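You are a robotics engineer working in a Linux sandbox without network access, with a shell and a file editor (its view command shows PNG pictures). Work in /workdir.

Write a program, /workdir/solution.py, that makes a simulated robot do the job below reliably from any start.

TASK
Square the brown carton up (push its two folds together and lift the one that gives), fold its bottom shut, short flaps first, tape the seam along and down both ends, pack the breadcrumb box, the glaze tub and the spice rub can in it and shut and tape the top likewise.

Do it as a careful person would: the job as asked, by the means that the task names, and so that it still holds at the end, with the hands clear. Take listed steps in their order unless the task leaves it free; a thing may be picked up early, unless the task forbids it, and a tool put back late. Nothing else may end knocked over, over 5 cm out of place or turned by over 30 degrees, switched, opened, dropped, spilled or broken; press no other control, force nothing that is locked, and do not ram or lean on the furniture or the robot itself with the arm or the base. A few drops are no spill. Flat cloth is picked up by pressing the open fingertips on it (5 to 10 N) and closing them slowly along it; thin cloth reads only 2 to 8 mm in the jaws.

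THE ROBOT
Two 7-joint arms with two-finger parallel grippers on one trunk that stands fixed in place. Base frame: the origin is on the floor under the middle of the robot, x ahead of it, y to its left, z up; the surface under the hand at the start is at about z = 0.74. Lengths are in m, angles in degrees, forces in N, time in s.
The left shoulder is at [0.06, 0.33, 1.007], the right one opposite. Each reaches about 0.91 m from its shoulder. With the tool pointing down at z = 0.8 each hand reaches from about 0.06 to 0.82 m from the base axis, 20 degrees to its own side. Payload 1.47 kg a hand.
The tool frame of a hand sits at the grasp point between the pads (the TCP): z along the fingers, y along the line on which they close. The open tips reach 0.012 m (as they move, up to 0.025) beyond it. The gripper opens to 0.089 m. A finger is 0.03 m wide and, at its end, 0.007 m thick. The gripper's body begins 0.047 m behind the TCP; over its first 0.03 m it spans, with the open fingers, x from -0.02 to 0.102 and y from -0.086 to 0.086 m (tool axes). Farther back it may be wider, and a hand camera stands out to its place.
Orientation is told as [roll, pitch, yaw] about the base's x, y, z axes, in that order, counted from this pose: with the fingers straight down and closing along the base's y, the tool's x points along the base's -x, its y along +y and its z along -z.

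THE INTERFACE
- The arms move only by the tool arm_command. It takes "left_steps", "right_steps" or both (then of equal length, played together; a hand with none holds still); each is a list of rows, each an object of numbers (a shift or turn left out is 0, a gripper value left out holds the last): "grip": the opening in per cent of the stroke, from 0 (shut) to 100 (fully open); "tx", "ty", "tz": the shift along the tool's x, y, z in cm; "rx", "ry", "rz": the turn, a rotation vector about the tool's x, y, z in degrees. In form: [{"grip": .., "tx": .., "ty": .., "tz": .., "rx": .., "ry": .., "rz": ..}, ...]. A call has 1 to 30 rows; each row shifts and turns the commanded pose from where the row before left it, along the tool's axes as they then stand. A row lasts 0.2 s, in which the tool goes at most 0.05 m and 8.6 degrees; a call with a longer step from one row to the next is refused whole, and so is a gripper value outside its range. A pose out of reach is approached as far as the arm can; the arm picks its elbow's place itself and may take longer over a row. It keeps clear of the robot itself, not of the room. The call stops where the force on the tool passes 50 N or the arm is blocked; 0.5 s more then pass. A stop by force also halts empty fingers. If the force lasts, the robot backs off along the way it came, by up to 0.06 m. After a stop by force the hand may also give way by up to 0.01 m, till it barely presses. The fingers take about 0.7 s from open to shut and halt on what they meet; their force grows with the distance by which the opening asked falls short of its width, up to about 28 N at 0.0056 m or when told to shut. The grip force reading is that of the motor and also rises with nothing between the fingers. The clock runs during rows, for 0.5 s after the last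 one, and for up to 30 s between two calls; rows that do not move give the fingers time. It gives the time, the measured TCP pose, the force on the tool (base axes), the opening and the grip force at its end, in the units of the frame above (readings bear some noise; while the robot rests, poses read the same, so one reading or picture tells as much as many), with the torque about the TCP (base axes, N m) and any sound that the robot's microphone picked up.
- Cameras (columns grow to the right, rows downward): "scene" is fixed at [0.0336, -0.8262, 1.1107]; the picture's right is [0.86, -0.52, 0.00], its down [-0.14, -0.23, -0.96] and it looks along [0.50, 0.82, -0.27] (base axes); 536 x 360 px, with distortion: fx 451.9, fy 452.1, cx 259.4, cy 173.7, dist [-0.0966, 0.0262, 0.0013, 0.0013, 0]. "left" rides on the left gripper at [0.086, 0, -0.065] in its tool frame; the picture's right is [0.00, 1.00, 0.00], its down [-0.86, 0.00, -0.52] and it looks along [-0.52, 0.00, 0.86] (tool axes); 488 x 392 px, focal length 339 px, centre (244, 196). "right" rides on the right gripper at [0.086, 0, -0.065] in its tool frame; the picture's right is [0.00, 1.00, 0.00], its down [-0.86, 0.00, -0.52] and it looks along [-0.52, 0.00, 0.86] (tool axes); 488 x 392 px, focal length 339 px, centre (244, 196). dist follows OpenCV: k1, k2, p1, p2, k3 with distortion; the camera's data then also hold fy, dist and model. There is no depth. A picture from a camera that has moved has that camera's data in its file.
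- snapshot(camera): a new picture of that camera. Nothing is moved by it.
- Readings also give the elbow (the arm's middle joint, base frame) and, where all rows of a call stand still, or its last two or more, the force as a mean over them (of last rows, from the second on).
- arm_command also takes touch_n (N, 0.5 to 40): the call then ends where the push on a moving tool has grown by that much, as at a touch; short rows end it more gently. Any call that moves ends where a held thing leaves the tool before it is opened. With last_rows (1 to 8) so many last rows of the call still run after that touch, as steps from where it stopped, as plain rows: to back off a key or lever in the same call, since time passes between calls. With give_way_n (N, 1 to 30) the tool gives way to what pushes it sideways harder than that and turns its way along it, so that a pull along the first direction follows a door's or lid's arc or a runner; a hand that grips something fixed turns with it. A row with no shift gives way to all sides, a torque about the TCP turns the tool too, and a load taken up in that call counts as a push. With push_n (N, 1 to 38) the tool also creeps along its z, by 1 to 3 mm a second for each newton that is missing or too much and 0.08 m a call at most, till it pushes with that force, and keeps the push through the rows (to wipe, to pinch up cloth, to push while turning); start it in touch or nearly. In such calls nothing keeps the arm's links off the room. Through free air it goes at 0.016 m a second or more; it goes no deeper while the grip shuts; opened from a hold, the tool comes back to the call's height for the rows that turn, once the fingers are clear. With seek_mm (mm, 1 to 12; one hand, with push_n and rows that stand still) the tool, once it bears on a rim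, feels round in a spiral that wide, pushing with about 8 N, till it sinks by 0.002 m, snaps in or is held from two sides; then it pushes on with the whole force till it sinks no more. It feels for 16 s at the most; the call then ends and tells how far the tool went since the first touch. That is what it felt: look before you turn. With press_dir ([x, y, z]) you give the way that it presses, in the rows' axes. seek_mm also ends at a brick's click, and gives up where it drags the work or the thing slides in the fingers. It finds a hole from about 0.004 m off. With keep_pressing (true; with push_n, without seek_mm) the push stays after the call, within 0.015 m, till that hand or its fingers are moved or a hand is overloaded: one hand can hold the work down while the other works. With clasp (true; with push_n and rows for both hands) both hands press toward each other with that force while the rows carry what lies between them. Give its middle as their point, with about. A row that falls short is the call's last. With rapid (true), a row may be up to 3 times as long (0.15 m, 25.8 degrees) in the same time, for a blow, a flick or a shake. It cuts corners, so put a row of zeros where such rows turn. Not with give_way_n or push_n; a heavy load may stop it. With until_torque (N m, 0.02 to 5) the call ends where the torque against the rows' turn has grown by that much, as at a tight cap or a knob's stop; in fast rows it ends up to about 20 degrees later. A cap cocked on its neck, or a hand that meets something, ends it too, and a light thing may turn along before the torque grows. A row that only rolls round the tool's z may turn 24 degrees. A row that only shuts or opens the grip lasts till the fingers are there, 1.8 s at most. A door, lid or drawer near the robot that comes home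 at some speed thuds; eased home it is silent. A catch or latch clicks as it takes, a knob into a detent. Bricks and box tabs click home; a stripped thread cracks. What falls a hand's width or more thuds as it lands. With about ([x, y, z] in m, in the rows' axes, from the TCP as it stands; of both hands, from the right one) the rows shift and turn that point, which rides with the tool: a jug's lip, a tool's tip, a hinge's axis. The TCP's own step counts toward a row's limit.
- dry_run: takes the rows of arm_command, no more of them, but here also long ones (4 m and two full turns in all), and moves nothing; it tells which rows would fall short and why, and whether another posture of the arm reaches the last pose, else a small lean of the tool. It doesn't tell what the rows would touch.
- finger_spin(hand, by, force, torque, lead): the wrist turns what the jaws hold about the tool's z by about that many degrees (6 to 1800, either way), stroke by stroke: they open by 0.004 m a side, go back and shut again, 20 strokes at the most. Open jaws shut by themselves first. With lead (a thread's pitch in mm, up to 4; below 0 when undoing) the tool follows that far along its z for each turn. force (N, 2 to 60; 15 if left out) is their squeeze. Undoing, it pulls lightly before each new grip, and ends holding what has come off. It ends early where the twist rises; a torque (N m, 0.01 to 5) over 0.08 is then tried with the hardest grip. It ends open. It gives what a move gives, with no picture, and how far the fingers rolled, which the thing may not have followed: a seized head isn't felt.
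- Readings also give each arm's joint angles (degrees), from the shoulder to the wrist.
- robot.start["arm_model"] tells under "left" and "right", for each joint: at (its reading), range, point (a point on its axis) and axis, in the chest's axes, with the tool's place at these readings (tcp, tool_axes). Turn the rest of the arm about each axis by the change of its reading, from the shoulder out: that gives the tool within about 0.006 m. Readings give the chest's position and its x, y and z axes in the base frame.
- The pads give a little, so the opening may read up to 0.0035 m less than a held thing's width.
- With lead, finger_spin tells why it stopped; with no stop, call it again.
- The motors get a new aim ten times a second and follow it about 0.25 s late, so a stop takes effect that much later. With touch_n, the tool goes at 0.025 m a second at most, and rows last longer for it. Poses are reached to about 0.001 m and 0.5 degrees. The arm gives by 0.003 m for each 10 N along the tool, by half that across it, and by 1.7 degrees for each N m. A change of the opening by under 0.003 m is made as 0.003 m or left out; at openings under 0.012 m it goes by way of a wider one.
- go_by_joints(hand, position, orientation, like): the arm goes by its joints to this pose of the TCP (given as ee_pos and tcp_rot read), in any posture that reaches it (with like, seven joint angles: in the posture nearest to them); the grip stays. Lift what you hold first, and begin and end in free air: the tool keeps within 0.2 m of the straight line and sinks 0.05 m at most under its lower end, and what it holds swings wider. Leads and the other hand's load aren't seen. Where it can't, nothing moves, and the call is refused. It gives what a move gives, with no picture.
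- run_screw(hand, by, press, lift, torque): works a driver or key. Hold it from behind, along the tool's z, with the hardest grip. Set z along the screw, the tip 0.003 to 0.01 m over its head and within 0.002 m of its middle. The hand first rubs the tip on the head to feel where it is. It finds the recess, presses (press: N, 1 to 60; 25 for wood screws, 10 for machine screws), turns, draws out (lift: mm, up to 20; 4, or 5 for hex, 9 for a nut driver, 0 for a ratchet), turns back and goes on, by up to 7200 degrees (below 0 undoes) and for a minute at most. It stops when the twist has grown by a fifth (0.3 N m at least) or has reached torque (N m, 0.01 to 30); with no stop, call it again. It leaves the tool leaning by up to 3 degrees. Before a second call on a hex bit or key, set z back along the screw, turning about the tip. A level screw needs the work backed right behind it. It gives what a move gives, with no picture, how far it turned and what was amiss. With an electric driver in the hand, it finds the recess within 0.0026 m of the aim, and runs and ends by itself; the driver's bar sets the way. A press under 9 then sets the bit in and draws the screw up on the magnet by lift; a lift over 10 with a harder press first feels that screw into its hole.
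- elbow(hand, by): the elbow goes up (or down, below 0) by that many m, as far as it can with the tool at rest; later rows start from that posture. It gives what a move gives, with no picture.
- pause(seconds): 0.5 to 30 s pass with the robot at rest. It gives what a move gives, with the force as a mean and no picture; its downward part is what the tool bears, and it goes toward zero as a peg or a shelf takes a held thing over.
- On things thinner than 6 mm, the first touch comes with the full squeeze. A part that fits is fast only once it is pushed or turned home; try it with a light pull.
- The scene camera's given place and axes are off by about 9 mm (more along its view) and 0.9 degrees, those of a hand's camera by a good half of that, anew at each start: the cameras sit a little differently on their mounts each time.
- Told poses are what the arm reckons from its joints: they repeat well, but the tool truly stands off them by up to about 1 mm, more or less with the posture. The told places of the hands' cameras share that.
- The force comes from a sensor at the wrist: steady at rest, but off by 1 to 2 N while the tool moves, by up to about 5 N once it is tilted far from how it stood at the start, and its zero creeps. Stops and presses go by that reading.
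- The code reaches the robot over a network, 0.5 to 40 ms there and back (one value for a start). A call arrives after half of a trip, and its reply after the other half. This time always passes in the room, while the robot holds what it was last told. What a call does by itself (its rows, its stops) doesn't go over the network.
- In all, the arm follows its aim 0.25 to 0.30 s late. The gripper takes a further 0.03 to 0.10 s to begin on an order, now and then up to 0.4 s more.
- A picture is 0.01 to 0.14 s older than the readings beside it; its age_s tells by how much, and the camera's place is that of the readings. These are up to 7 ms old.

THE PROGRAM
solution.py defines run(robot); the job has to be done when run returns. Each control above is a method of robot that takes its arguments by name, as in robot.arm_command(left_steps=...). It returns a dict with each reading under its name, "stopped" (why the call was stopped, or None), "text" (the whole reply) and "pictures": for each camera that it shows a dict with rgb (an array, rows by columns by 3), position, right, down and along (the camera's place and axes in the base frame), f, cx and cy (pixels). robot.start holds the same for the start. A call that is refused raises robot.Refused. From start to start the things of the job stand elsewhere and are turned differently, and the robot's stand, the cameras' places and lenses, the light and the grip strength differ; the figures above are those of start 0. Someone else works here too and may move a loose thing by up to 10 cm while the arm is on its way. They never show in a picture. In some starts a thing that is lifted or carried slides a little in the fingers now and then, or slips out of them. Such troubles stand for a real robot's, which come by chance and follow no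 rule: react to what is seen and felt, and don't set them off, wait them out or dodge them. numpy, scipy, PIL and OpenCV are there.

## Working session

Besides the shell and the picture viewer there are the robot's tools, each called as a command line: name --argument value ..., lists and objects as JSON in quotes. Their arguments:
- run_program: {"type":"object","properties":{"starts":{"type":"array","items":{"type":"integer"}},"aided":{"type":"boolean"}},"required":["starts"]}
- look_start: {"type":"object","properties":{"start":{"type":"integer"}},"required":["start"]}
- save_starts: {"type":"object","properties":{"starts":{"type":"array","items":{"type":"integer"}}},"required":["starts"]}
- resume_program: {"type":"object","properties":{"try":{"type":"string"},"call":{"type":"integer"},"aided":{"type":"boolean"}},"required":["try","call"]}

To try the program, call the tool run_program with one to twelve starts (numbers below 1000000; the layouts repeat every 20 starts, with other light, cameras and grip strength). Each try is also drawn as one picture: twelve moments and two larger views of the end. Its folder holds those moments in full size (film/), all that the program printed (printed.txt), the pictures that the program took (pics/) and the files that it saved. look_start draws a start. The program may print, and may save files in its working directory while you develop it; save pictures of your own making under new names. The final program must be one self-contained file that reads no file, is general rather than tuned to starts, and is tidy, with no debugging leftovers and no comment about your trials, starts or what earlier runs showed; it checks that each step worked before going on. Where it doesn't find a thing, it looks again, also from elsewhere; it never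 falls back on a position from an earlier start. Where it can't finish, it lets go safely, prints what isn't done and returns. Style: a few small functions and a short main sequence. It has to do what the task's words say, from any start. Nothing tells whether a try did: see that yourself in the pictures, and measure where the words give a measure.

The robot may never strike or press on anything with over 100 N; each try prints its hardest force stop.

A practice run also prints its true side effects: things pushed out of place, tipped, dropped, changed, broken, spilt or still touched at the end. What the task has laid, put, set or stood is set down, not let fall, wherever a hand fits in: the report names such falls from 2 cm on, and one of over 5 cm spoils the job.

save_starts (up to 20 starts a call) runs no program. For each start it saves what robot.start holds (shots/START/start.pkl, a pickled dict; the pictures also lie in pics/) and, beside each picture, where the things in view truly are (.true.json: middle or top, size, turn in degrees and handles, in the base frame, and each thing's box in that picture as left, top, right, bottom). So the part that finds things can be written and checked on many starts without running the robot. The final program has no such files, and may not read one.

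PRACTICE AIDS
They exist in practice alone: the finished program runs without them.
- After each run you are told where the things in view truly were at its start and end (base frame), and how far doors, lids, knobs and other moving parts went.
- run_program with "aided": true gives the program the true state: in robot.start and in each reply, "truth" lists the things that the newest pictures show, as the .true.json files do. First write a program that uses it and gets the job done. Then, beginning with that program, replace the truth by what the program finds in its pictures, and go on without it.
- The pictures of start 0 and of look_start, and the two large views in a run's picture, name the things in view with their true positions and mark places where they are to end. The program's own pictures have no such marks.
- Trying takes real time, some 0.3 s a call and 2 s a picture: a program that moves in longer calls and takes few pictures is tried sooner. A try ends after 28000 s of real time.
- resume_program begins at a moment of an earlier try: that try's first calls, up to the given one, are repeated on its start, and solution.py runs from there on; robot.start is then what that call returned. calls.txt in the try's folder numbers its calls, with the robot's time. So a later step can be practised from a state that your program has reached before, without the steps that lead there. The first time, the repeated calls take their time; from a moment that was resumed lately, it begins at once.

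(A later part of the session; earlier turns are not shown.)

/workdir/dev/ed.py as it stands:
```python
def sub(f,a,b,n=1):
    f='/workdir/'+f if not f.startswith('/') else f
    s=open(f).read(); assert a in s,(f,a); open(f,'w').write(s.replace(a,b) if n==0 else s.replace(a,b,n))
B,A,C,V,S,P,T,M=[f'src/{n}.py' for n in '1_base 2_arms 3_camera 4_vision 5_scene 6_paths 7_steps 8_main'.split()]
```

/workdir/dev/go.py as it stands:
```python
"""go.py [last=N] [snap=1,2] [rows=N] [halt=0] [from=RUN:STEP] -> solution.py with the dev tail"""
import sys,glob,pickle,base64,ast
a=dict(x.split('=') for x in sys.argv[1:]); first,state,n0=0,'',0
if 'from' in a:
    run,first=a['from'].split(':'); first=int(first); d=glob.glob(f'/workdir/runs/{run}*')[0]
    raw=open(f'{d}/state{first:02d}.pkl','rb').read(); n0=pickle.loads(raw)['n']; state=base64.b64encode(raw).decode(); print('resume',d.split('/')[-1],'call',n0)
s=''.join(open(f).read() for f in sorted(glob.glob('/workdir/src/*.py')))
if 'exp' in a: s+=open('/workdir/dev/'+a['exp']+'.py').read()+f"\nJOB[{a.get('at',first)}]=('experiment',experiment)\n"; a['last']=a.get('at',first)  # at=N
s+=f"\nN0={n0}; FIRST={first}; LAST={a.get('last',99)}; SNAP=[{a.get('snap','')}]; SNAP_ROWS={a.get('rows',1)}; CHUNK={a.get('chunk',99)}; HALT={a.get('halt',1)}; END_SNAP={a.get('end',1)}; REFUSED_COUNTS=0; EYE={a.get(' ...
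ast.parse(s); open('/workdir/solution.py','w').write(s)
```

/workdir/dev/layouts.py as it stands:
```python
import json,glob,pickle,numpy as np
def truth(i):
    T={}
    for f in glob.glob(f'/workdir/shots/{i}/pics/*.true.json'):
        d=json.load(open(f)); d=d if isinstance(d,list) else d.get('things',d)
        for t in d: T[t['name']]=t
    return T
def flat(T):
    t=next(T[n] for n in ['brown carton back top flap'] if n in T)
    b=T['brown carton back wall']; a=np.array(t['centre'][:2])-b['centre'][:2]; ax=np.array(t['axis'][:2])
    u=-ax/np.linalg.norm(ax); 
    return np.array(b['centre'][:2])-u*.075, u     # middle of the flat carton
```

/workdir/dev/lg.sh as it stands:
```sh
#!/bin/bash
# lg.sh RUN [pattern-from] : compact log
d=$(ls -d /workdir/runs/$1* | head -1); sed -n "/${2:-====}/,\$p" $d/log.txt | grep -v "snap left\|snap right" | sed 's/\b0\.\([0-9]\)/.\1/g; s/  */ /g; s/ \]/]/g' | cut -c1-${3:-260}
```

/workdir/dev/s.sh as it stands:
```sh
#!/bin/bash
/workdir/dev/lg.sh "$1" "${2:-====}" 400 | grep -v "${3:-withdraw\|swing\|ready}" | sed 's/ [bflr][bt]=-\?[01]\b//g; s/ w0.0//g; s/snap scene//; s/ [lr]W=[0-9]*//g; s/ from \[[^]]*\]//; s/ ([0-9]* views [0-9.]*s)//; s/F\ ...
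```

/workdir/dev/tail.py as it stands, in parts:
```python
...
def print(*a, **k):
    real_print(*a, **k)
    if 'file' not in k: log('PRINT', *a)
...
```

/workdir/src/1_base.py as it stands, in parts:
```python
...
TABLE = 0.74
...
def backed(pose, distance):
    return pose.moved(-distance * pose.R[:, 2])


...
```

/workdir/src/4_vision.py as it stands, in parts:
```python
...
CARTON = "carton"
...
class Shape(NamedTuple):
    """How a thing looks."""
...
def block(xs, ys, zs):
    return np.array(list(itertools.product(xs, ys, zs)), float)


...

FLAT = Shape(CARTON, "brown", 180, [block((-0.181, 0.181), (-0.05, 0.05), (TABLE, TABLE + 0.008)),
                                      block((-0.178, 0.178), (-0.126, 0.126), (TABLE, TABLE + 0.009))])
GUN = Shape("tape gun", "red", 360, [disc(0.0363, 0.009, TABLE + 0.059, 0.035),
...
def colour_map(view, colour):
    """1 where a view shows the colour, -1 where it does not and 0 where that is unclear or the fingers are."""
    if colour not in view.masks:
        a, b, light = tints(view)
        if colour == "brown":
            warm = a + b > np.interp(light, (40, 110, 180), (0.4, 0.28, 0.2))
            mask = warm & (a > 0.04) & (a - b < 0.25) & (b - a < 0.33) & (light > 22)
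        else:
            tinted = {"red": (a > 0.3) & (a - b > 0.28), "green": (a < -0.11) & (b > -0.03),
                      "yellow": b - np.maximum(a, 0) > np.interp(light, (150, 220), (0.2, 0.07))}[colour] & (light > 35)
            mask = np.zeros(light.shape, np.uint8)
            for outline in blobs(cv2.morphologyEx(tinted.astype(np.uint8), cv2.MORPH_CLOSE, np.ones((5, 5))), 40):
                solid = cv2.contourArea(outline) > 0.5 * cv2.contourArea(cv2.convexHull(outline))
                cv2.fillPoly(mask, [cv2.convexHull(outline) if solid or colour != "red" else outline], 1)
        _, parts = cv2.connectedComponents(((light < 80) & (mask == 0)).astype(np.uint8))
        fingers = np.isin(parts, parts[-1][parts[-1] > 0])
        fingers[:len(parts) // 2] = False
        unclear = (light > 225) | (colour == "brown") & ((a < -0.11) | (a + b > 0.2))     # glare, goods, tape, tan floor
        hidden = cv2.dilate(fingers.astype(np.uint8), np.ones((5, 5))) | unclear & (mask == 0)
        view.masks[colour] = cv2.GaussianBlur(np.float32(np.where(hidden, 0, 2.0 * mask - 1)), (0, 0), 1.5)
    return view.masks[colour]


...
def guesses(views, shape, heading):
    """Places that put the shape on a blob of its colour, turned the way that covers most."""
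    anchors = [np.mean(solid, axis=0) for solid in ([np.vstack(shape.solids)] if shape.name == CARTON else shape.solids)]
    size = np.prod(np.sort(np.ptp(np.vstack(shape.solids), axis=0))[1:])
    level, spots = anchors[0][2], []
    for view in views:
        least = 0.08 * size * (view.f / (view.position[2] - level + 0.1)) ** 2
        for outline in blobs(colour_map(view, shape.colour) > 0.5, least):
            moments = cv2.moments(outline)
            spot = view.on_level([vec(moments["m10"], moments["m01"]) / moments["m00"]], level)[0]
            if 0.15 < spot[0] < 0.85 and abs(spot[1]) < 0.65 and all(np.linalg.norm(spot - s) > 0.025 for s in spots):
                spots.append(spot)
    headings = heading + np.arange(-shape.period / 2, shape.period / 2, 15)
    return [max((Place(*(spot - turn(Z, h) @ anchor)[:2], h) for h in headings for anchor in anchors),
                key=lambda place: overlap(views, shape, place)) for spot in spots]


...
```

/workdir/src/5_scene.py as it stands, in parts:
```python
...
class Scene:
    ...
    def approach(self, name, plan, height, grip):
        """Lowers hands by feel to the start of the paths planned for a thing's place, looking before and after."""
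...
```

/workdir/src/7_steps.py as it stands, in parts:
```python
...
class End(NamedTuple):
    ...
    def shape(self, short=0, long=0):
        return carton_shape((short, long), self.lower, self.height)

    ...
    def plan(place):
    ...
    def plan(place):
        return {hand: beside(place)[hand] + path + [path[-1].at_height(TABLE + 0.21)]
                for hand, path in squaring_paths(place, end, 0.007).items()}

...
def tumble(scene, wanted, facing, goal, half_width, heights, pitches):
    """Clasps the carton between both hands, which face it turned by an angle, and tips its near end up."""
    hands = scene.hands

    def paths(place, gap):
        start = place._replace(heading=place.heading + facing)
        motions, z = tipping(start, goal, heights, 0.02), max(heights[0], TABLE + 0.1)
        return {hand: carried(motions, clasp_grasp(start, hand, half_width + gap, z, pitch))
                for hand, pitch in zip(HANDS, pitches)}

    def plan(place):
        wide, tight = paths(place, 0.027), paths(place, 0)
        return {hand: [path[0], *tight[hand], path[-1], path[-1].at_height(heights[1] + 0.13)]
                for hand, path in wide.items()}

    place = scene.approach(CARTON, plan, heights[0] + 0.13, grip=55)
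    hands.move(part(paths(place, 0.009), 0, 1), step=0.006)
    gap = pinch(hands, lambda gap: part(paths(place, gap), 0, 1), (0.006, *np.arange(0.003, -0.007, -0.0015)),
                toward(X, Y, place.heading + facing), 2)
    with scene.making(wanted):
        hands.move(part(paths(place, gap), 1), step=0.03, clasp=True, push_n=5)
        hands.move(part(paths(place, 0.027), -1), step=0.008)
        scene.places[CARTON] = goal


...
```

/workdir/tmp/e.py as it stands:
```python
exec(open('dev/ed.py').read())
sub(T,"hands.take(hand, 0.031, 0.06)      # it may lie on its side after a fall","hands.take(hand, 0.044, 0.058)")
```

```bash
cd /workdir; dev/s.sh 070 "==== 6" | cut -c1-220; ls runs/070_start58/pics | head -60
```

```text
==== 6 experiment (after call 136)
 FIT#1 experiment>put_gun_back>find>identify tape gun[1/2] .02 [ .482 -.52 20.979] TRUE 
 FIT#2 experiment>put_gun_back>find>identify tape gun[0/1] .16 [ .393 -.314 -129.781] TRUE 
 FIT#3 experiment>put_gun_back>find>identify tape gun[0/1] .21 [ .623 -.096 56.899] TRUE 
 FIT#4 experiment>put_gun_back>find>identify tape gun[0/1] .18 [ .407 -.218 40.084] TRUE 
 FIT#5 experiment>put_gun_back>find>identify tape gun[0/1] .44 [ .52 -.194 29.701] TRUE 
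 FIT#6 experiment>put_gun_back>find><genexpr>>identify tape gun[1/2] .17 [ .46 -.48 11.994] TRUE [.52, -.196, .767] yaw=29.0 tilt=176
 FIT#7 experiment>put_gun_back>find><genexpr>>identify tape gun[0/1] .48 [ .41 .173 -71.633] TRUE [.52, -.196, .767] yaw=29.0 tilt=176
 FIT#8 experiment>put_gun_back>find><genexpr>>identify tape gun[0/1] .29 [ .344 -.283 -156.107] TRUE [.52, -.196, .767] yaw=29.0 tilt=176
 FIT#9 experiment>put_gun_back>find><genexpr>>identify tape gun[0/1] .48 [ .413 .175 -78.176] TRUE [.52, -.196, .767] yaw=29.0 tilt=176
 FIT#10 experiment>put_gun_back>find><genexpr>>identify tape gun[0/1] .28 [ .433 .199 -38.994] TRUE [.52, -.196, .767] yaw=29.0 tilt=176
 FIT#11 experiment>put_gun_back>find><genexpr>>identify tape gun[0/1] .55 [ .518 -.195 29.067] TRUE [.52, -.196, .767] yaw=29.0 tilt=176
 FIT#12 experiment>put_gun_back>find><genexpr>>identify tape gun[1/2] .17 [ .46 -.48 11.994] TRUE [.52, -.196, .767] yaw=29.0 tilt=176
 FIT#13 experiment>put_gun_back>find><genexpr>>identify tape gun[0/1] .47 [ .404 .17 -61.568] TRUE [.52, -.196, .767] yaw=29.0 tilt=176
 FIT#14 experiment>put_gun_back>find><genexpr>>identify tape gun[0/1] .29 [ .431 .202 -37.259] TRUE [.52, -.196, .767] yaw=29.0 tilt=176
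 FIT#15 experiment>put_gun_back>find><genexpr>>identify tape gun[0/2] .00 [ .46 -.48 11.994] TRUE [.52, -.196, .767] yaw=29.0 tilt=176
 FIT#16 experiment>put_gun_back>find><genexpr>>identify tape gun[0/1] .48 [ .345 -.281 -156.326] TRUE [.52, -.196, .767] yaw=29.0 tilt=176
 FIT#17 experiment>put_gun_back>find><genexpr>>identify tape gun[0/1] .74 [ .44 .161 -107.213] TRUE [.52, -.196, .767] yaw=29.0 tilt=176
 FIT#18 experiment>put_gun_back>find><genexpr>>identify tape gun[0/1] .96 [ .518 -.195 29.261] TRUE [.52, -.196, .767] yaw=29.0 tilt=176
 FIT#19 experiment>put_gun_back>find><genexpr>>identify tape gun[0/1] .13 [ .457 .176 -75.28] TRUE [.52, -.196, .767] yaw=29.0 tilt=176
 FIT#20 experiment>put_gun_back>still_there tape gun[0/1] .94 [ .522 -.195 28.748] TRUE [.52, -.196, .767] yaw=29.0 tilt=176
160 334.2 experiment>put_gun_back r12 touch_n=5 |L [.449 .138 1.131] w70.0 |R [.401 -.241 .81] w40.0
161 mid=[ .413 -.098 .866] yaw=-161.0 tilt=90 bb=53 bW=93 fb=53 lb=89 rb=89
162 336.8 experiment>put_gun_back r2 touch_n=5 |L [.449 .138 1.131] w70.0 |R [.4 -.241 .772] w40.0 STOP stopped in row 2 (right hand): the force on the tool changed by as much as was asked; the comman
 FIT#21 experiment>put_gun_back>still_there tape gun[0/1] .95 [ .518 -.195 30.056] TRUE [.52, -.196, .767] yaw=29.0 tilt=176
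164 339.5 experiment>put_gun_back>take>shift r1 |L [.449 .138 1.131] w70.0 |R [.402 -.241 .774] F[-.7 -2. 5.1] w24.9 GRIP19.4
165 342.5 experiment>put_gun_back r12 |L [.449 .138 1.131] w70.0 |R [.403 -.371 .878] F[-.1 -1. -2.8] w22.1
166 mid=[ .413 -.098 .866] yaw=-161.0 tilt=90 bb=53 bW=93 fb=53 lb=89 rb=89
167 345.6 experiment>put_gun_back r12 |L [.449 .138 1.131] w70.0 |R [.45 -.403 1.057] F[.5 -.3 -3.9] w22.1
168 mid=[ .413 -.098 .866] yaw=-161.0 tilt=90 bb=53 bW=93 fb=53 lb=89 rb=89
169 347.4 experiment>put_gun_back r6 |L [.449 .138 1.131] w70.0 |R [.543 -.467 1.056] F[1.1 0. -3.4] w22.1
170 mid=[ .413 -.098 .866] yaw=-161.0 tilt=90 bb=53 bW=93 fb=53 lb=89 rb=89
171 350.6 experiment>put_gun_back r12 |L [.449 .138 1.131] w70.0 |R [.558 -.477 1.056] F[.4 -.5 -3.3] w22.1
172 mid=[ .413 -.098 .866] yaw=-161.0 tilt=90 bb=53 bW=93 fb=53 lb=89 rb=89
173 353.7 experiment>put_gun_back r12 |L [.449 .138 1.131] w70.0 |R [.559 -.477 1.056] F[.6 .1 -4.1] w22.1
174 mid=[ .413 -.098 .866] yaw=-161.0 tilt=90 bb=53 bW=93 fb=53 lb=89 rb=89
175 355.8 experiment>put_gun_back r6 |L [.449 .138 1.131] w70.0 |R [.558 -.478 1.056] F[.5 -.7 -4.8] w22.1
176 mid=[ .413 -.098 .866] yaw=-161.0 tilt=90 bb=53 bW=93 fb=53 lb=89 rb=89
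177 358.8 experiment>put_gun_back r12 |L [.449 .138 1.131] w70.0 |R [.427 -.504 .946] F[1.6 -.8 -1.2] w22.1
178 mid=[ .413 -.098 .866] yaw=-161.0 tilt=90 bb=53 bW=93 fb=53 lb=89 rb=89
179 361.2 experiment>put_gun_back r9 |L [.449 .138 1.131] w70.0 |R [.351 -.52 .817] F[1.8 -.1 -1.2] w22.1
180 mid=[ .413 -.098 .866] yaw=-161.0 tilt=90 bb=53 bW=93 fb=53 lb=89 rb=89
181 363.7 experiment>put_gun_back r2 touch_n=10 |L [.449 .138 1.131] w70.0 |R [.344 -.521 .786] w22.1 STOP stopped in row 2 (right hand): the force on the tool changed by as much as was asked; the com
182 365.8 experiment>put_gun_back>release>shift r1 |L [.449 .138 1.131] w70.0 |R [.344 -.521 .786] w44.8
 FIT#22 experiment>put_gun_back>find>identify tape gun[0/2] .97 [ .465 -.476 13.326] TRUE [.465, -.479, .769] yaw=12.0 tilt=0
189 mid=[ .413 -.098 .866] yaw=-161.0 tilt=90 bb=53 bW=93 fb=53 lb=89 rb=89
196_left.json
196_left.png
199_right.json
199_right.png
203_left.json
203_left.png
205_left.json
205_left.png
207_left.json
207_left.png
209_right.json
209_right.png
213_right.json
213_right.png
215_right.json
215_right.png
219_right.json
219_right.png
222_scene.json
222_scene.png
224_right.json
224_right.png
227_scene.json
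227_scene.png
229_scene.json
229_scene.png
231_scene.json
231_scene.png
233_scene.json
233_scene.png
235_scene.json
235_scene.png
237_scene.json
237_scene.png
239_scene.json
239_scene.png
241_scene.json
241_scene.png
246_left.json
246_left.png
249_right.json
249_right.png
250_scene.json
250_scene.png
```

View /workdir/runs/070_start58/film.png

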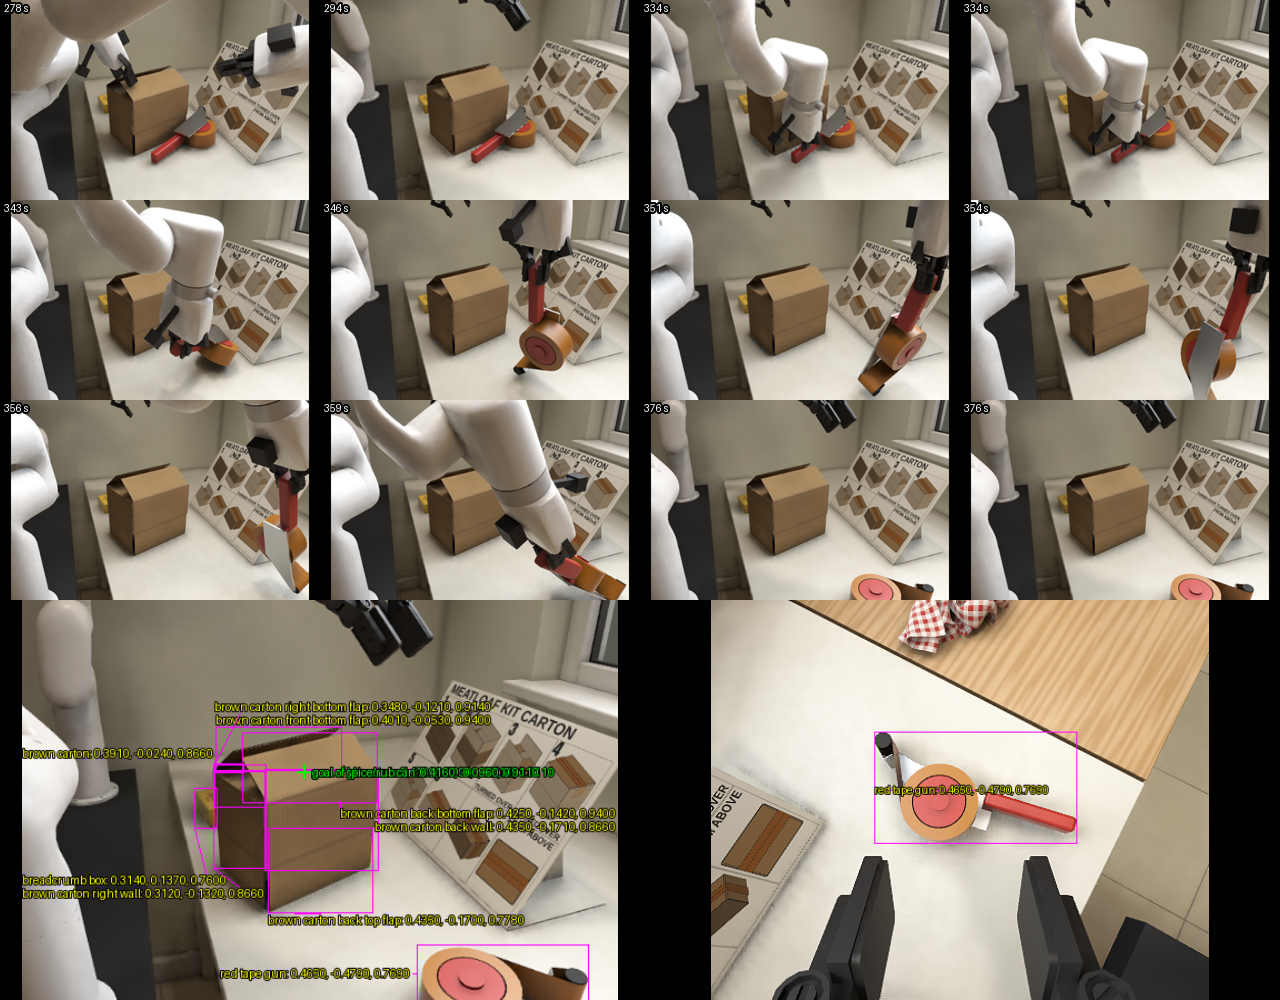

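```bash
cd /workdir
cat src/*.py > tmp/all.py; python3 -m pyflakes tmp/all.py 2>&1 | head; awk 'length>120{print FILENAME": "FNR": "length}' src/*.py
python3 - <<'E'
import ast,re
s=open('/workdir/tmp/all.py').read(); t=ast.parse(s)
names=set()
for n in ast.walk(t):
    if isinstance(n,(ast.FunctionDef,ast.ClassDef)): names.add(n.name)
for n in t.body:
    if isinstance(n,ast.Assign):
        for x in ast.walk(n.targets[0]):
            if isinstance(x,ast.Name): names.add(x.id)
    if isinstance(n,(ast.Import,ast.ImportFrom)):
        for a in n.names: names.add(a.asname or a.name)
print([n for n in names if len(re.findall(r'\b'+n+r'\b',s))<2])
print(sorted([(n.end_lineno-n.lineno+1,n.name) for n in ast.walk(t) if isinstance(n,ast.FunctionDef)])[-12:])
E
(CH=1 python3 dev/fake.py > tmp/fake.txt 2>&1 &) ; sleep 1; echo started
```

```text
python3.13: No module named pyflakes
src/4_vision.py: 118: 121
src/4_vision.py: 167: 121
src/7_steps.py: 131: 122
['run']
[(16, 'squaring_paths'), (16, 'taping_legs'), (17, 'approach'), (19, 'make_room'), (19, 'move'), (19, 'put_gun_back'), (21, 'colour_map'), (21, 'fold_long_flaps'), (21, 'run_gun'), (22, 'square'), (23, 'calibrate'), (23, 'tumble')]
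started
```

```bash
cd /workdir; python3 - <<'E'
exec(open('dev/ed.py').read())
sub(V,'''        unclear = (light > 225) | (colour == "brown") & ((a < -0.11) | (a + b > 0.2))     # glare, goods, tape, tan floor
''','''        unclear = (light > 225) | (colour == "brown") & ((a < -0.11) | (a + b > 0.2))   # glare, goods, tape, floor
''')
sub(V,'''    anchors = [np.mean(solid, axis=0) for solid in ([np.vstack(shape.solids)] if shape.name == CARTON else shape.solids)]
    size = np.prod(np.sort(np.ptp(np.vstack(shape.solids), axis=0))[1:])
''','''    whole = np.vstack(shape.solids)
    anchors = [solid.mean(axis=0) for solid in ([whole] if shape.name == CARTON else shape.solids)]
    size = np.prod(np.sort(np.ptp(whole, axis=0))[1:])
''')
sub(T,'''    hands = scene.hands
    path = plan(scene.approach(CARTON, lambda place: {"right": [backed(plan(place)[0], 0.06)] + plan(place)}, height, 40))
''','''    def from_behind(place):
        return {"right": [backed(plan(place)[0], 0.06)] + plan(place)}

    hands = scene.hands
    path = plan(scene.approach(CARTON, from_behind, height, grip=40))
''')
sub(V,'''FLAT = Shape(CARTON, "brown", 180, [block((-0.181, 0.181), (-0.05, 0.05), (TABLE, TABLE + 0.008)),
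                                      block(''','''FLAT = Shape(CARTON, "brown", 180, [block((-0.181, 0.181), (-0.05, 0.05), (TABLE, TABLE + 0.008)),
                                    block(''')
E
awk 'length>120{print FILENAME": "FNR": "length}' src/*.py; python3 dev/go.py halt=0 shows=0 end=1
```

```text
(no output)
```

run_program --starts '[53,57,60,61,64,65,66,67,68,69,70,71]' --aided true

```text
start 53: the program ran to its end; ended at 930 s after 546 calls; force stops 0; side effects: none; picture: runs/071_start53/film.png
truly, at the start (base frame, m): brown carton middle [0.485, -0.113, 0.742], turned -83.0 degrees; breadcrumb box middle [0.422, 0.082, 0.76], turned 53.0 degrees; brown carton inside top [0.441, -0.118, 0.818], turned -83.0 degrees; glaze tub middle [0.575, 0.11, 0.761], turned 133.0 degrees; spice rub can middle [0.486, 0.219, 0.758], turned 28.0 degrees; brown carton back bottom flap middle [0.414, -0.272, 0.751], turned to 0.0 degrees (shut 90.0, open 0.0); brown carton back wall middle [0.502, -0.262, 0.751], turned to 178.0 degrees (shut 90.0, open 0.0); brown carton right bottom flap middle [0.421, -0.302, 0.744], turned to -0.0 degrees (shut 90.0, open 0.0); brown carton front bottom flap middle [0.397, -0.123, 0.742], turned to 0.0 degrees (shut 90.0, open 0.0); brown carton left wall middle [0.482, -0.083, 0.748], turned to 2.0 degrees (shut 90.0, open 0.0); brown carton left bottom flap middle [0.398, -0.093, 0.748], turned to 0.0 degrees (shut 90.0, open 0.0); brown carton right wall middle [0.506, -0.292, 0.744], turned to 2.0 degrees (shut 90.0, open 0.0); brown carton left top flap middle [0.566, -0.074, 0.748], turned to 0.0 degrees (shut 90.0, open 0.0); brown carton back top flap middle [0.591, -0.252, 0.751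], turned to 0.0 degrees (shut 90.0, open 0.0); brown carton right top flap middle [0.59, -0.283, 0.744], turned to -0.0 degrees (shut 90.0, open 0.0); brown carton front top flap middle [0.574, -0.103, 0.742], turned to 0.0 degrees (shut 90.0, open 0.0)
truly, at the end (base frame, m): brown carton middle [0.509, -0.184, 0.792], turned -171.0 degrees; brown carton back top flap middle [0.485, -0.071, 0.843], turned to 90.2 degrees (shut 90.0, open 0.0); brown carton right top flap middle [0.426, -0.117, 0.839], turned to 89.9 degrees (shut 90.0, open 0.0); brown carton left top flap middle [0.562, -0.1, 0.839], turned to 89.9 degrees (shut 90.0, open 0.0); brown carton front top flap middle [0.503, -0.146, 0.843], turned to 90.2 degrees (shut 90.0, open 0.0); brown carton back wall middle [0.48, -0.033, 0.792], turned to 92.4 degrees (shut 90.0, open 0.0); brown carton right wall middle [0.388, -0.124, 0.792], turned to 87.6 degrees (shut 90.0, open 0.0); brown carton left wall middle [0.6, -0.093, 0.792], turned to 87.6 degrees (shut 90.0, open 0.0)
truly, parts that move: brown carton back bottom flap turns from 90 (shut) to 0 (open) degrees: 0 at the start, -2.2 to 90.3 on the way, 90 at the end; brown carton back wall turns from 90 (shut) to 0 (open) degrees: 178 at the start, 45 to 178 on the way, 92.4 at the end; brown carton right bottom flap turns from 90 (shut) to 0 (open) degrees: -0 at the start, -0 to 141.3 on the way, 89.7 at the end; brown carton front bottom flap turns from 90 (shut) to 0 (open) degrees: 0 at the start, 0 to 90.3 on the way, 90 at the end; brown carton left wall turns from 90 (shut) to 0 (open) degrees: 2 at the start, 2 to 135 on the way, 87.6 at the end; brown carton left bottom flap turns from 90 (shut) to 0 (open) degrees: 0 at the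 start, 0 to 125.5 on the way, 89.7 at the end; brown carton right wall turns from 90 (shut) to 0 (open) degrees: 2 at the start, 2 to 135 on the way, 87.6 at the end; brown carton left top flap turns from 90 (shut) to 0 (open) degrees: 0 at the start, 0 to 121.7 on the way, 89.9 at the end

start 57: the program ran to its end; ended at 1029 s after 593 calls; force stops 0; side effects: none; picture: runs/071_start57/film.png
truly, at the start (base frame, m): brown carton middle [0.472, -0.002, 0.742], turned -80.0 degrees; breadcrumb box middle [0.511, 0.353, 0.76], turned 175.0 degrees; brown carton inside top [0.428, -0.01, 0.818], turned -80.0 degrees; glaze tub middle [0.699, 0.237, 0.761], turned 1.0 degrees; spice rub can middle [0.577, 0.175, 0.758], turned 57.0 degrees; brown carton left bottom flap middle [0.383, 0.012, 0.748], turned to 0.0 degrees (shut 90.0, open 0.0); brown carton front bottom flap middle [0.384, -0.018, 0.742], turned to 0.0 degrees (shut 90.0, open 0.0); brown carton back bottom flap middle [0.411, -0.166, 0.751], turned to 0.0 degrees (shut 90.0, open 0.0); brown carton left wall middle [0.466, 0.027, 0.748], turned to 2.0 degrees (shut 90.0, open 0.0); brown carton back wall middle [0.499, -0.15, 0.751], turned to 178.0 degrees (shut 90.0, open 0.0); brown carton right bottom flap middle [0.42, -0.195, 0.744], turned to -0.0 degrees (shut 90.0, open 0.0); brown carton right wall middle [0.504, -0.18, 0.744], turned to 2.0 degrees (shut 90.0, open 0.0); brown carton left top flap middle [0.55, 0.042, 0.748], turned to 0.0 degrees (shut 90.0, open 0.0); brown carton front top flap middle [0.559, 0.013, 0.742], turned to 0.0 degrees (shut 90.0, open 0.0); brown carton back top flap middle [0.586, -0.134, 0.751], turned to 0.0 degrees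 (shut 90.0, open 0.0); brown carton right top flap middle [0.587, -0.164, 0.744], turned to -0.0 degrees (shut 90.0, open 0.0)
truly, at the end (base frame, m): brown carton middle [0.497, -0.188, 0.792], turned -171.0 degrees; brown carton front top flap middle [0.492, -0.158, 0.866], turned to 53.0 degrees (shut 90.0, open 0.0); brown carton back top flap middle [0.471, -0.067, 0.866], turned to 53.1 degrees (shut 90.0, open 0.0); brown carton right top flap middle [0.414, -0.121, 0.84], turned to 88.7 degrees (shut 90.0, open 0.0); brown carton left top flap middle [0.55, -0.103, 0.84], turned to 88.7 degrees (shut 90.0, open 0.0); brown carton back wall middle [0.467, -0.037, 0.792], turned to 92.5 degrees (shut 90.0, open 0.0); brown carton right wall middle [0.376, -0.129, 0.792], turned to 87.5 degrees (shut 90.0, open 0.0); brown carton left wall middle [0.587, -0.096, 0.792], turned to 87.5 degrees (shut 90.0, open 0.0)
truly, parts that move: brown carton left bottom flap turns from 90 (shut) to 0 (open) degrees: 0 at the start, 0 to 132.1 on the way, 89.7 at the end; brown carton front bottom flap turns from 90 (shut) to 0 (open) degrees: 0 at the start, 0 to 90.3 on the way, 90 at the end; brown carton back bottom flap turns from 90 (shut) to 0 (open) degrees: 0 at the start, -2 to 90.3 on the way, 90 at the end; brown carton left wall turns from 90 (shut) to 0 (open) degrees: 2 at the start, 2 to 135.1 on the way, 87.5 at the end; brown carton back wall turns from 90 (shut) to 0 (open) degrees: 178 at the start, 45 to 178 on the way, 92.5 at the end; brown carton right bottom flap turns from 90 (shut) to 0 (open) degrees: -0 at the start, -0 to 133.8 on the way, 89.7 at the end; brown carton right wall turns from 90 (shut) to 0 (open) degrees: 2 at the start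, 2 to 135 on the way, 87.5 at the end; brown carton left top flap turns from 90 (shut) to 0 (open) degrees: 0 at the start, 0 to 124.3 on the way, 88.7 at the end
Trying to tape the top: a thing slipped out of the right hand.
Trying to tape the top: the tape gun was not found.
Trying to tape the top: the tape gun was not found.
Trying to tape the top: the tape gun was not found.
Trying to tape the top: the tape gun was not found.
Not done: tape the top; put the tape gun back

start 60: the program ran to its end; ended at 927 s after 527 calls; force stops 0; side effects: none; picture: runs/071_start60/film.png
truly, at the start (base frame, m): brown carton middle [0.364, -0.026, 0.742], turned -80.0 degrees; breadcrumb box middle [0.248, 0.148, 0.76], turned 167.0 degrees; brown carton inside top [0.32, -0.034, 0.818], turned -80.0 degrees; glaze tub middle [0.482, 0.167, 0.761], turned 135.0 degrees; spice rub can middle [0.387, 0.211, 0.758], turned 71.0 degrees; brown carton back top flap middle [0.477, -0.159, 0.751], turned to 0.0 degrees (shut 90.0, open 0.0); brown carton back wall middle [0.39, -0.174, 0.751], turned to 178.0 degrees (shut 90.0, open 0.0); brown carton right top flap middle [0.478, -0.189, 0.744], turned to -0.0 degrees (shut 90.0, open 0.0); brown carton right wall middle [0.395, -0.204, 0.744], turned to 2.0 degrees (shut 90.0, open 0.0); brown carton front top flap middle [0.452, -0.011, 0.742], turned to 0.0 degrees (shut 90.0, open 0.0); brown carton back bottom flap middle [0.302, -0.189, 0.751], turned to 0.0 degrees (shut 90.0, open 0.0); brown carton left top flap middle [0.443, 0.018, 0.748], turned to 0.0 degrees (shut 90.0, open 0.0); brown carton right bottom flap middle [0.311, -0.218, 0.744], turned to -0.0 degrees (shut 90.0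, open 0.0); brown carton left wall middle [0.359, 0.004, 0.748], turned to 2.0 degrees (shut 90.0, open 0.0); carton leaflet middle [0.703, -0.194, 0.873], turned -90.0 degrees; brown carton front bottom flap middle [0.277, -0.041, 0.742], turned to 0.0 degrees (shut 90.0, open 0.0)
truly, at the end (base frame, m): brown carton middle [0.425, -0.114, 0.792], turned -156.0 degrees; brown carton back top flap middle [0.372, -0.012, 0.843], turned to 90.2 degrees (shut 90.0, open 0.0); brown carton left top flap middle [0.454, -0.019, 0.839], turned to 89.9 degrees (shut 90.0, open 0.0); brown carton front top flap middle [0.409, -0.079, 0.843], turned to 90.2 degrees (shut 90.0, open 0.0); brown carton right top flap middle [0.327, -0.072, 0.839], turned to 89.9 degrees (shut 90.0, open 0.0); brown carton back wall middle [0.356, 0.023, 0.792], turned to 92.4 degrees (shut 90.0, open 0.0); brown carton left wall middle [0.488, -0.002, 0.792], turned to 87.6 degrees (shut 90.0, open 0.0); red tape gun middle [0.41, -0.455, 0.769], turned 37.0 degrees; brown carton right wall middle [0.293, -0.089, 0.792], turned to 87.6 degrees (shut 90.0, open 0.0)
truly, parts that move: brown carton back top flap turns from 90 (shut) to 0 (open) degrees: 0 at the start, -48.2 to 90.3 on the way, 90.2 at the end; brown carton back wall turns from 90 (shut) to 0 (open) degrees: 178 at the start, 45 to 178 on the way, 92.4 at the end; brown carton right top flap turns from 90 (shut) to 0 (open) degrees: -0 at the start, -0 to 126.6 on the way, 89.9 at the end; brown carton right wall turns from 90 (shut) to 0 (open) degrees: 2 at the start, 2 to 135 on the way, 87.6 at the end; brown carton front top flap turns from 90 (shut) to 0 (open) degrees: 0 at the start, -43.9 to 90.3 on the way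, 90.2 at the end; brown carton back bottom flap turns from 90 (shut) to 0 (open) degrees: 0 at the start, -2.1 to 90.3 on the way, 90 at the end; brown carton left top flap turns from 90 (shut) to 0 (open) degrees: 0 at the start, 0 to 124.6 on the way, 89.9 at the end; brown carton right bottom flap turns from 90 (shut) to 0 (open) degrees: -0 at the start, -0 to 134.8 on the way, 89.7 at the end

start 61: the program ran to its end; ended at 941 s after 552 calls; force stops 0; side effects: none; picture: runs/071_start61/film.png
truly, at the start (base frame, m): brown carton middle [0.456, -0.073, 0.742], turned -72.0 degrees; breadcrumb box middle [0.473, 0.094, 0.76], turned 10.0 degrees; brown carton inside top [0.413, -0.087, 0.818], turned -72.0 degrees; glaze tub middle [0.627, 0.359, 0.761], turned 16.0 degrees; spice rub can middle [0.363, 0.246, 0.758], turned 9.0 degrees; brown carton left wall middle [0.446, -0.045, 0.748], turned to 2.0 degrees (shut 90.0, open 0.0); brown carton left bottom flap middle [0.366, -0.071, 0.748], turned to 0.0 degrees (shut 90.0, open 0.0); brown carton front bottom flap middle [0.371, -0.101, 0.742], turned to 0.0 degrees (shut 90.0, open 0.0); brown carton left top flap middle [0.527, -0.018, 0.748], turned to 0.0 degrees (shut 90.0, open 0.0); brown carton back wall middle [0.502, -0.216, 0.751], turned to 178.0 degrees (shut 90.0, open 0.0); brown carton front top flap middle [0.54, -0.046, 0.742], turned to 0.0 degrees (shut 90.0, open 0.0); brown carton back bottom flap middle [0.418, -0.244, 0.751], turned to 0.0 degrees (shut 90.0, open 0.0); brown carton back top flap middle [0.587, -0.188, 0.751], turned to 0.0 degrees (shut 90.0, open 0.0); brown carton right bottom flap middle [0.431, -0.271, 0.744], turned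 to -0.0 degrees (shut 90.0, open 0.0); brown carton right top flap middle [0.592, -0.218, 0.744], turned to -0.0 degrees (shut 90.0, open 0.0); carton leaflet middle [0.724, -0.025, 0.873], turned -75.0 degrees
truly, at the end (base frame, m): brown carton middle [0.459, -0.155, 0.792], turned -163.0 degrees; brown carton back top flap middle [0.419, -0.046, 0.843], turned to 90.2 degrees (shut 90.0, open 0.0); brown carton left top flap middle [0.499, -0.063, 0.839], turned to 89.9 degrees (shut 90.0, open 0.0); brown carton right top flap middle [0.367, -0.101, 0.839], turned to 89.9 degrees (shut 90.0, open 0.0); brown carton front top flap middle [0.448, -0.118, 0.843], turned to 90.2 degrees (shut 90.0, open 0.0); brown carton back wall middle [0.408, -0.01, 0.792], turned to 92.5 degrees (shut 90.0, open 0.0); brown carton left wall middle [0.535, -0.051, 0.792], turned to 87.5 degrees (shut 90.0, open 0.0); brown carton right wall middle [0.331, -0.113, 0.792], turned to 87.5 degrees (shut 90.0, open 0.0); red tape gun middle [0.51, -0.4, 0.769], turned 24.0 degrees
truly, parts that move: brown carton left wall turns from 90 (shut) to 0 (open) degrees: 2 at the start, 2 to 135.1 on the way, 87.5 at the end; brown carton left bottom flap turns from 90 (shut) to 0 (open) degrees: 0 at the start, 0 to 134.7 on the way, 89.7 at the end; brown carton front bottom flap turns from 90 (shut) to 0 (open) degrees: 0 at the start, 0 to 90.3 on the way, 90 at the end; brown carton left top flap turns from 90 (shut) to 0 (open) degrees: 0 at the start, 0 to 123.1 on the way, 89.9 at the end; brown carton back wall turns from 90 (shut) to 0 (open) degrees: 178 at the start, 45 to 178 on the way, 92.5 at the end; brown carton front top flap turns from 90 (shut) to 0 (open) degrees: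 0 at the start, -44.5 to 90.3 on the way, 90.2 at the end; brown carton back bottom flap turns from 90 (shut) to 0 (open) degrees: 0 at the start, -2.1 to 90.3 on the way, 90 at the end; brown carton back top flap turns from 90 (shut) to 0 (open) degrees: 0 at the start, -46.3 to 90.3 on the way, 90.2 at the end

start 64: the program ran to its end; ended at 921 s after 532 calls; force stops 0; side effects: none; picture: runs/071_start64/film.png
truly, at the start (base frame, m): brown carton middle [0.421, 0.042, 0.742], turned -96.0 degrees; breadcrumb box middle [0.519, 0.403, 0.76], turned 174.0 degrees; brown carton inside top [0.377, 0.047, 0.818], turned -96.0 degrees; glaze tub middle [0.533, 0.195, 0.761], turned 77.0 degrees; spice rub can middle [0.376, 0.39, 0.758], turned 138.0 degrees; brown carton back wall middle [0.406, -0.107, 0.751], turned to 178.0 degrees (shut 90.0, open 0.0); brown carton back bottom flap middle [0.318, -0.098, 0.751], turned to 0.0 degrees (shut 90.0, open 0.0); brown carton right wall middle [0.403, -0.137, 0.744], turned to 2.0 degrees (shut 90.0, open 0.0); brown carton left wall middle [0.424, 0.072, 0.748], turned to 2.0 degrees (shut 90.0, open 0.0); brown carton back top flap middle [0.495, -0.116, 0.751], turned to 0.0 degrees (shut 90.0, open 0.0); brown carton front bottom flap middle [0.333, 0.051, 0.742], turned to 0.0 degrees (shut 90.0, open 0.0); brown carton right bottom flap middle [0.319, -0.129, 0.744], turned to -0.0 degrees (shut 90.0, open 0.0); brown carton left bottom flap middle [0.34, 0.081, 0.748], turned to 0.0 degrees (shut 90.0, open 0.0); brown carton right top flap middle [0.488, -0.145, 0.744], turned to -0.0 degrees (shut 90.0, open 0.0); brown carton front top flap middle [0.509, 0.033, 0.742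], turned to 0.0 degrees (shut 90.0, open 0.0); brown carton left top flap middle [0.509, 0.064, 0.748], turned to 0.0 degrees (shut 90.0, open 0.0)
truly, at the end (base frame, m): brown carton middle [0.5, -0.185, 0.792], turned -171.0 degrees; brown carton back top flap middle [0.475, -0.072, 0.843], turned to 90.2 degrees (shut 90.0, open 0.0); brown carton right top flap middle [0.416, -0.119, 0.839], turned to 89.9 degrees (shut 90.0, open 0.0); brown carton left top flap middle [0.552, -0.1, 0.839], turned to 89.9 degrees (shut 90.0, open 0.0); brown carton front top flap middle [0.493, -0.148, 0.843], turned to 90.2 degrees (shut 90.0, open 0.0); brown carton back wall middle [0.469, -0.035, 0.792], turned to 92.5 degrees (shut 90.0, open 0.0); brown carton right wall middle [0.379, -0.127, 0.792], turned to 87.5 degrees (shut 90.0, open 0.0); red tape gun middle [0.523, -0.397, 0.769], turned 0.0 degrees; brown carton left wall middle [0.589, -0.093, 0.792], turned to 87.5 degrees (shut 90.0, open 0.0)
truly, parts that move: brown carton back wall turns from 90 (shut) to 0 (open) degrees: 178 at the start, 45 to 178 on the way, 92.5 at the end; brown carton back bottom flap turns from 90 (shut) to 0 (open) degrees: 0 at the start, -2.1 to 90.3 on the way, 90 at the end; brown carton right wall turns from 90 (shut) to 0 (open) degrees: 2 at the start, 2 to 135 on the way, 87.5 at the end; brown carton left wall turns from 90 (shut) to 0 (open) degrees: 2 at the start, 2 to 135 on the way, 87.5 at the end; brown carton back top flap turns from 90 (shut) to 0 (open) degrees: 0 at the start, -44.5 to 90.3 on the way, 90.2 at the end; brown carton front bottom flap turns from 90 (shut) to 0 (open) degrees: 0 at the start, 0 to 90.3 on the way, 90 at the end; brown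 carton right bottom flap turns from 90 (shut) to 0 (open) degrees: -0 at the start, -0 to 142.2 on the way, 89.7 at the end; brown carton left bottom flap turns from 90 (shut) to 0 (open) degrees: 0 at the start, 0 to 125.9 on the way, 89.7 at the end

start 65: the program ran to its end; ended at 931 s after 547 calls; force stops 0; side effects: none; picture: runs/071_start65/film.png
truly, at the start (base frame, m): brown carton middle [0.43, -0.073, 0.742], turned -90.0 degrees; breadcrumb box middle [0.388, 0.125, 0.76], turned -124.0 degrees; brown carton inside top [0.385, -0.073, 0.818], turned -90.0 degrees; glaze tub middle [0.491, 0.086, 0.761], turned 125.0 degrees; spice rub can middle [0.599, 0.223, 0.758], turned -80.0 degrees; brown carton back wall middle [0.43, -0.223, 0.751], turned to 178.0 degrees (shut 90.0, open 0.0); brown carton back top flap middle [0.519, -0.223, 0.751], turned to 0.0 degrees (shut 90.0, open 0.0); brown carton right wall middle [0.43, -0.253, 0.744], turned to 2.0 degrees (shut 90.0, open 0.0); brown carton back bottom flap middle [0.341, -0.223, 0.751], turned to 0.0 degrees (shut 90.0, open 0.0); brown carton left wall middle [0.43, -0.043, 0.748], turned to 2.0 degrees (shut 90.0, open 0.0); brown carton right top flap middle [0.515, -0.253, 0.744], turned to -0.0 degrees (shut 90.0, open 0.0); brown carton right bottom flap middle [0.345, -0.253, 0.744], turned to -0.0 degrees (shut 90.0, open 0.0); brown carton front top flap middle [0.519, -0.073, 0.742], turned to 0.0 degrees (shut 90.0, open 0.0); brown carton front bottom flap middle [0.341, -0.073, 0.742], turned to 0.0 degrees (shut 90.0, open 0.0); brown carton left top flap middle [0.515, -0.043, 0.748], turned to 0.0 degrees (shut 90.0, open 0.0); brown carton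 left bottom flap middle [0.345, -0.043, 0.748], turned to 0.0 degrees (shut 90.0, open 0.0)
truly, at the end (base frame, m): brown carton middle [0.448, -0.147, 0.792], turned -161.0 degrees; brown carton back top flap middle [0.405, -0.04, 0.843], turned to 90.3 degrees (shut 90.0, open 0.0); brown carton left top flap middle [0.486, -0.055, 0.839], turned to 89.9 degrees (shut 90.0, open 0.0); brown carton front top flap middle [0.436, -0.111, 0.843], turned to 90.2 degrees (shut 90.0, open 0.0); brown carton right top flap middle [0.355, -0.096, 0.839], turned to 89.9 degrees (shut 90.0, open 0.0); brown carton back wall middle [0.393, -0.004, 0.792], turned to 92.4 degrees (shut 90.0, open 0.0); brown carton left wall middle [0.522, -0.041, 0.792], turned to 87.6 degrees (shut 90.0, open 0.0); brown carton right wall middle [0.319, -0.11, 0.792], turned to 87.6 degrees (shut 90.0, open 0.0); red tape gun middle [0.462, -0.482, 0.769], turned 11.0 degrees
truly, parts that move: brown carton back wall turns from 90 (shut) to 0 (open) degrees: 178 at the start, 45 to 178 on the way, 92.4 at the end; brown carton back top flap turns from 90 (shut) to 0 (open) degrees: 0 at the start, -47.8 to 90.3 on the way, 90.3 at the end; brown carton right wall turns from 90 (shut) to 0 (open) degrees: 2 at the start, 2 to 135 on the way, 87.6 at the end; brown carton back bottom flap turns from 90 (shut) to 0 (open) degrees: 0 at the start, -2.1 to 90.3 on the way, 90 at the end; brown carton left wall turns from 90 (shut) to 0 (open) degrees: 2 at the start, 2 to 135.1 on the way, 87.6 at the end; brown carton right top flap turns from 90 (shut) to 0 (open) degrees: -0 at the start, -0 to 124.9 on the way, 89.9 at the end; brown carton right bottom flap turns from 90 (shut) to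 0 (open) degrees: -0 at the start, -0 to 131.3 on the way, 89.7 at the end; brown carton front top flap turns from 90 (shut) to 0 (open) degrees: 0 at the start, -44.5 to 90.3 on the way, 90.2 at the end

start 66: the program ran to its end; ended at 954 s after 555 calls; force stops 0; side effects: none; picture: runs/071_start66/film.png
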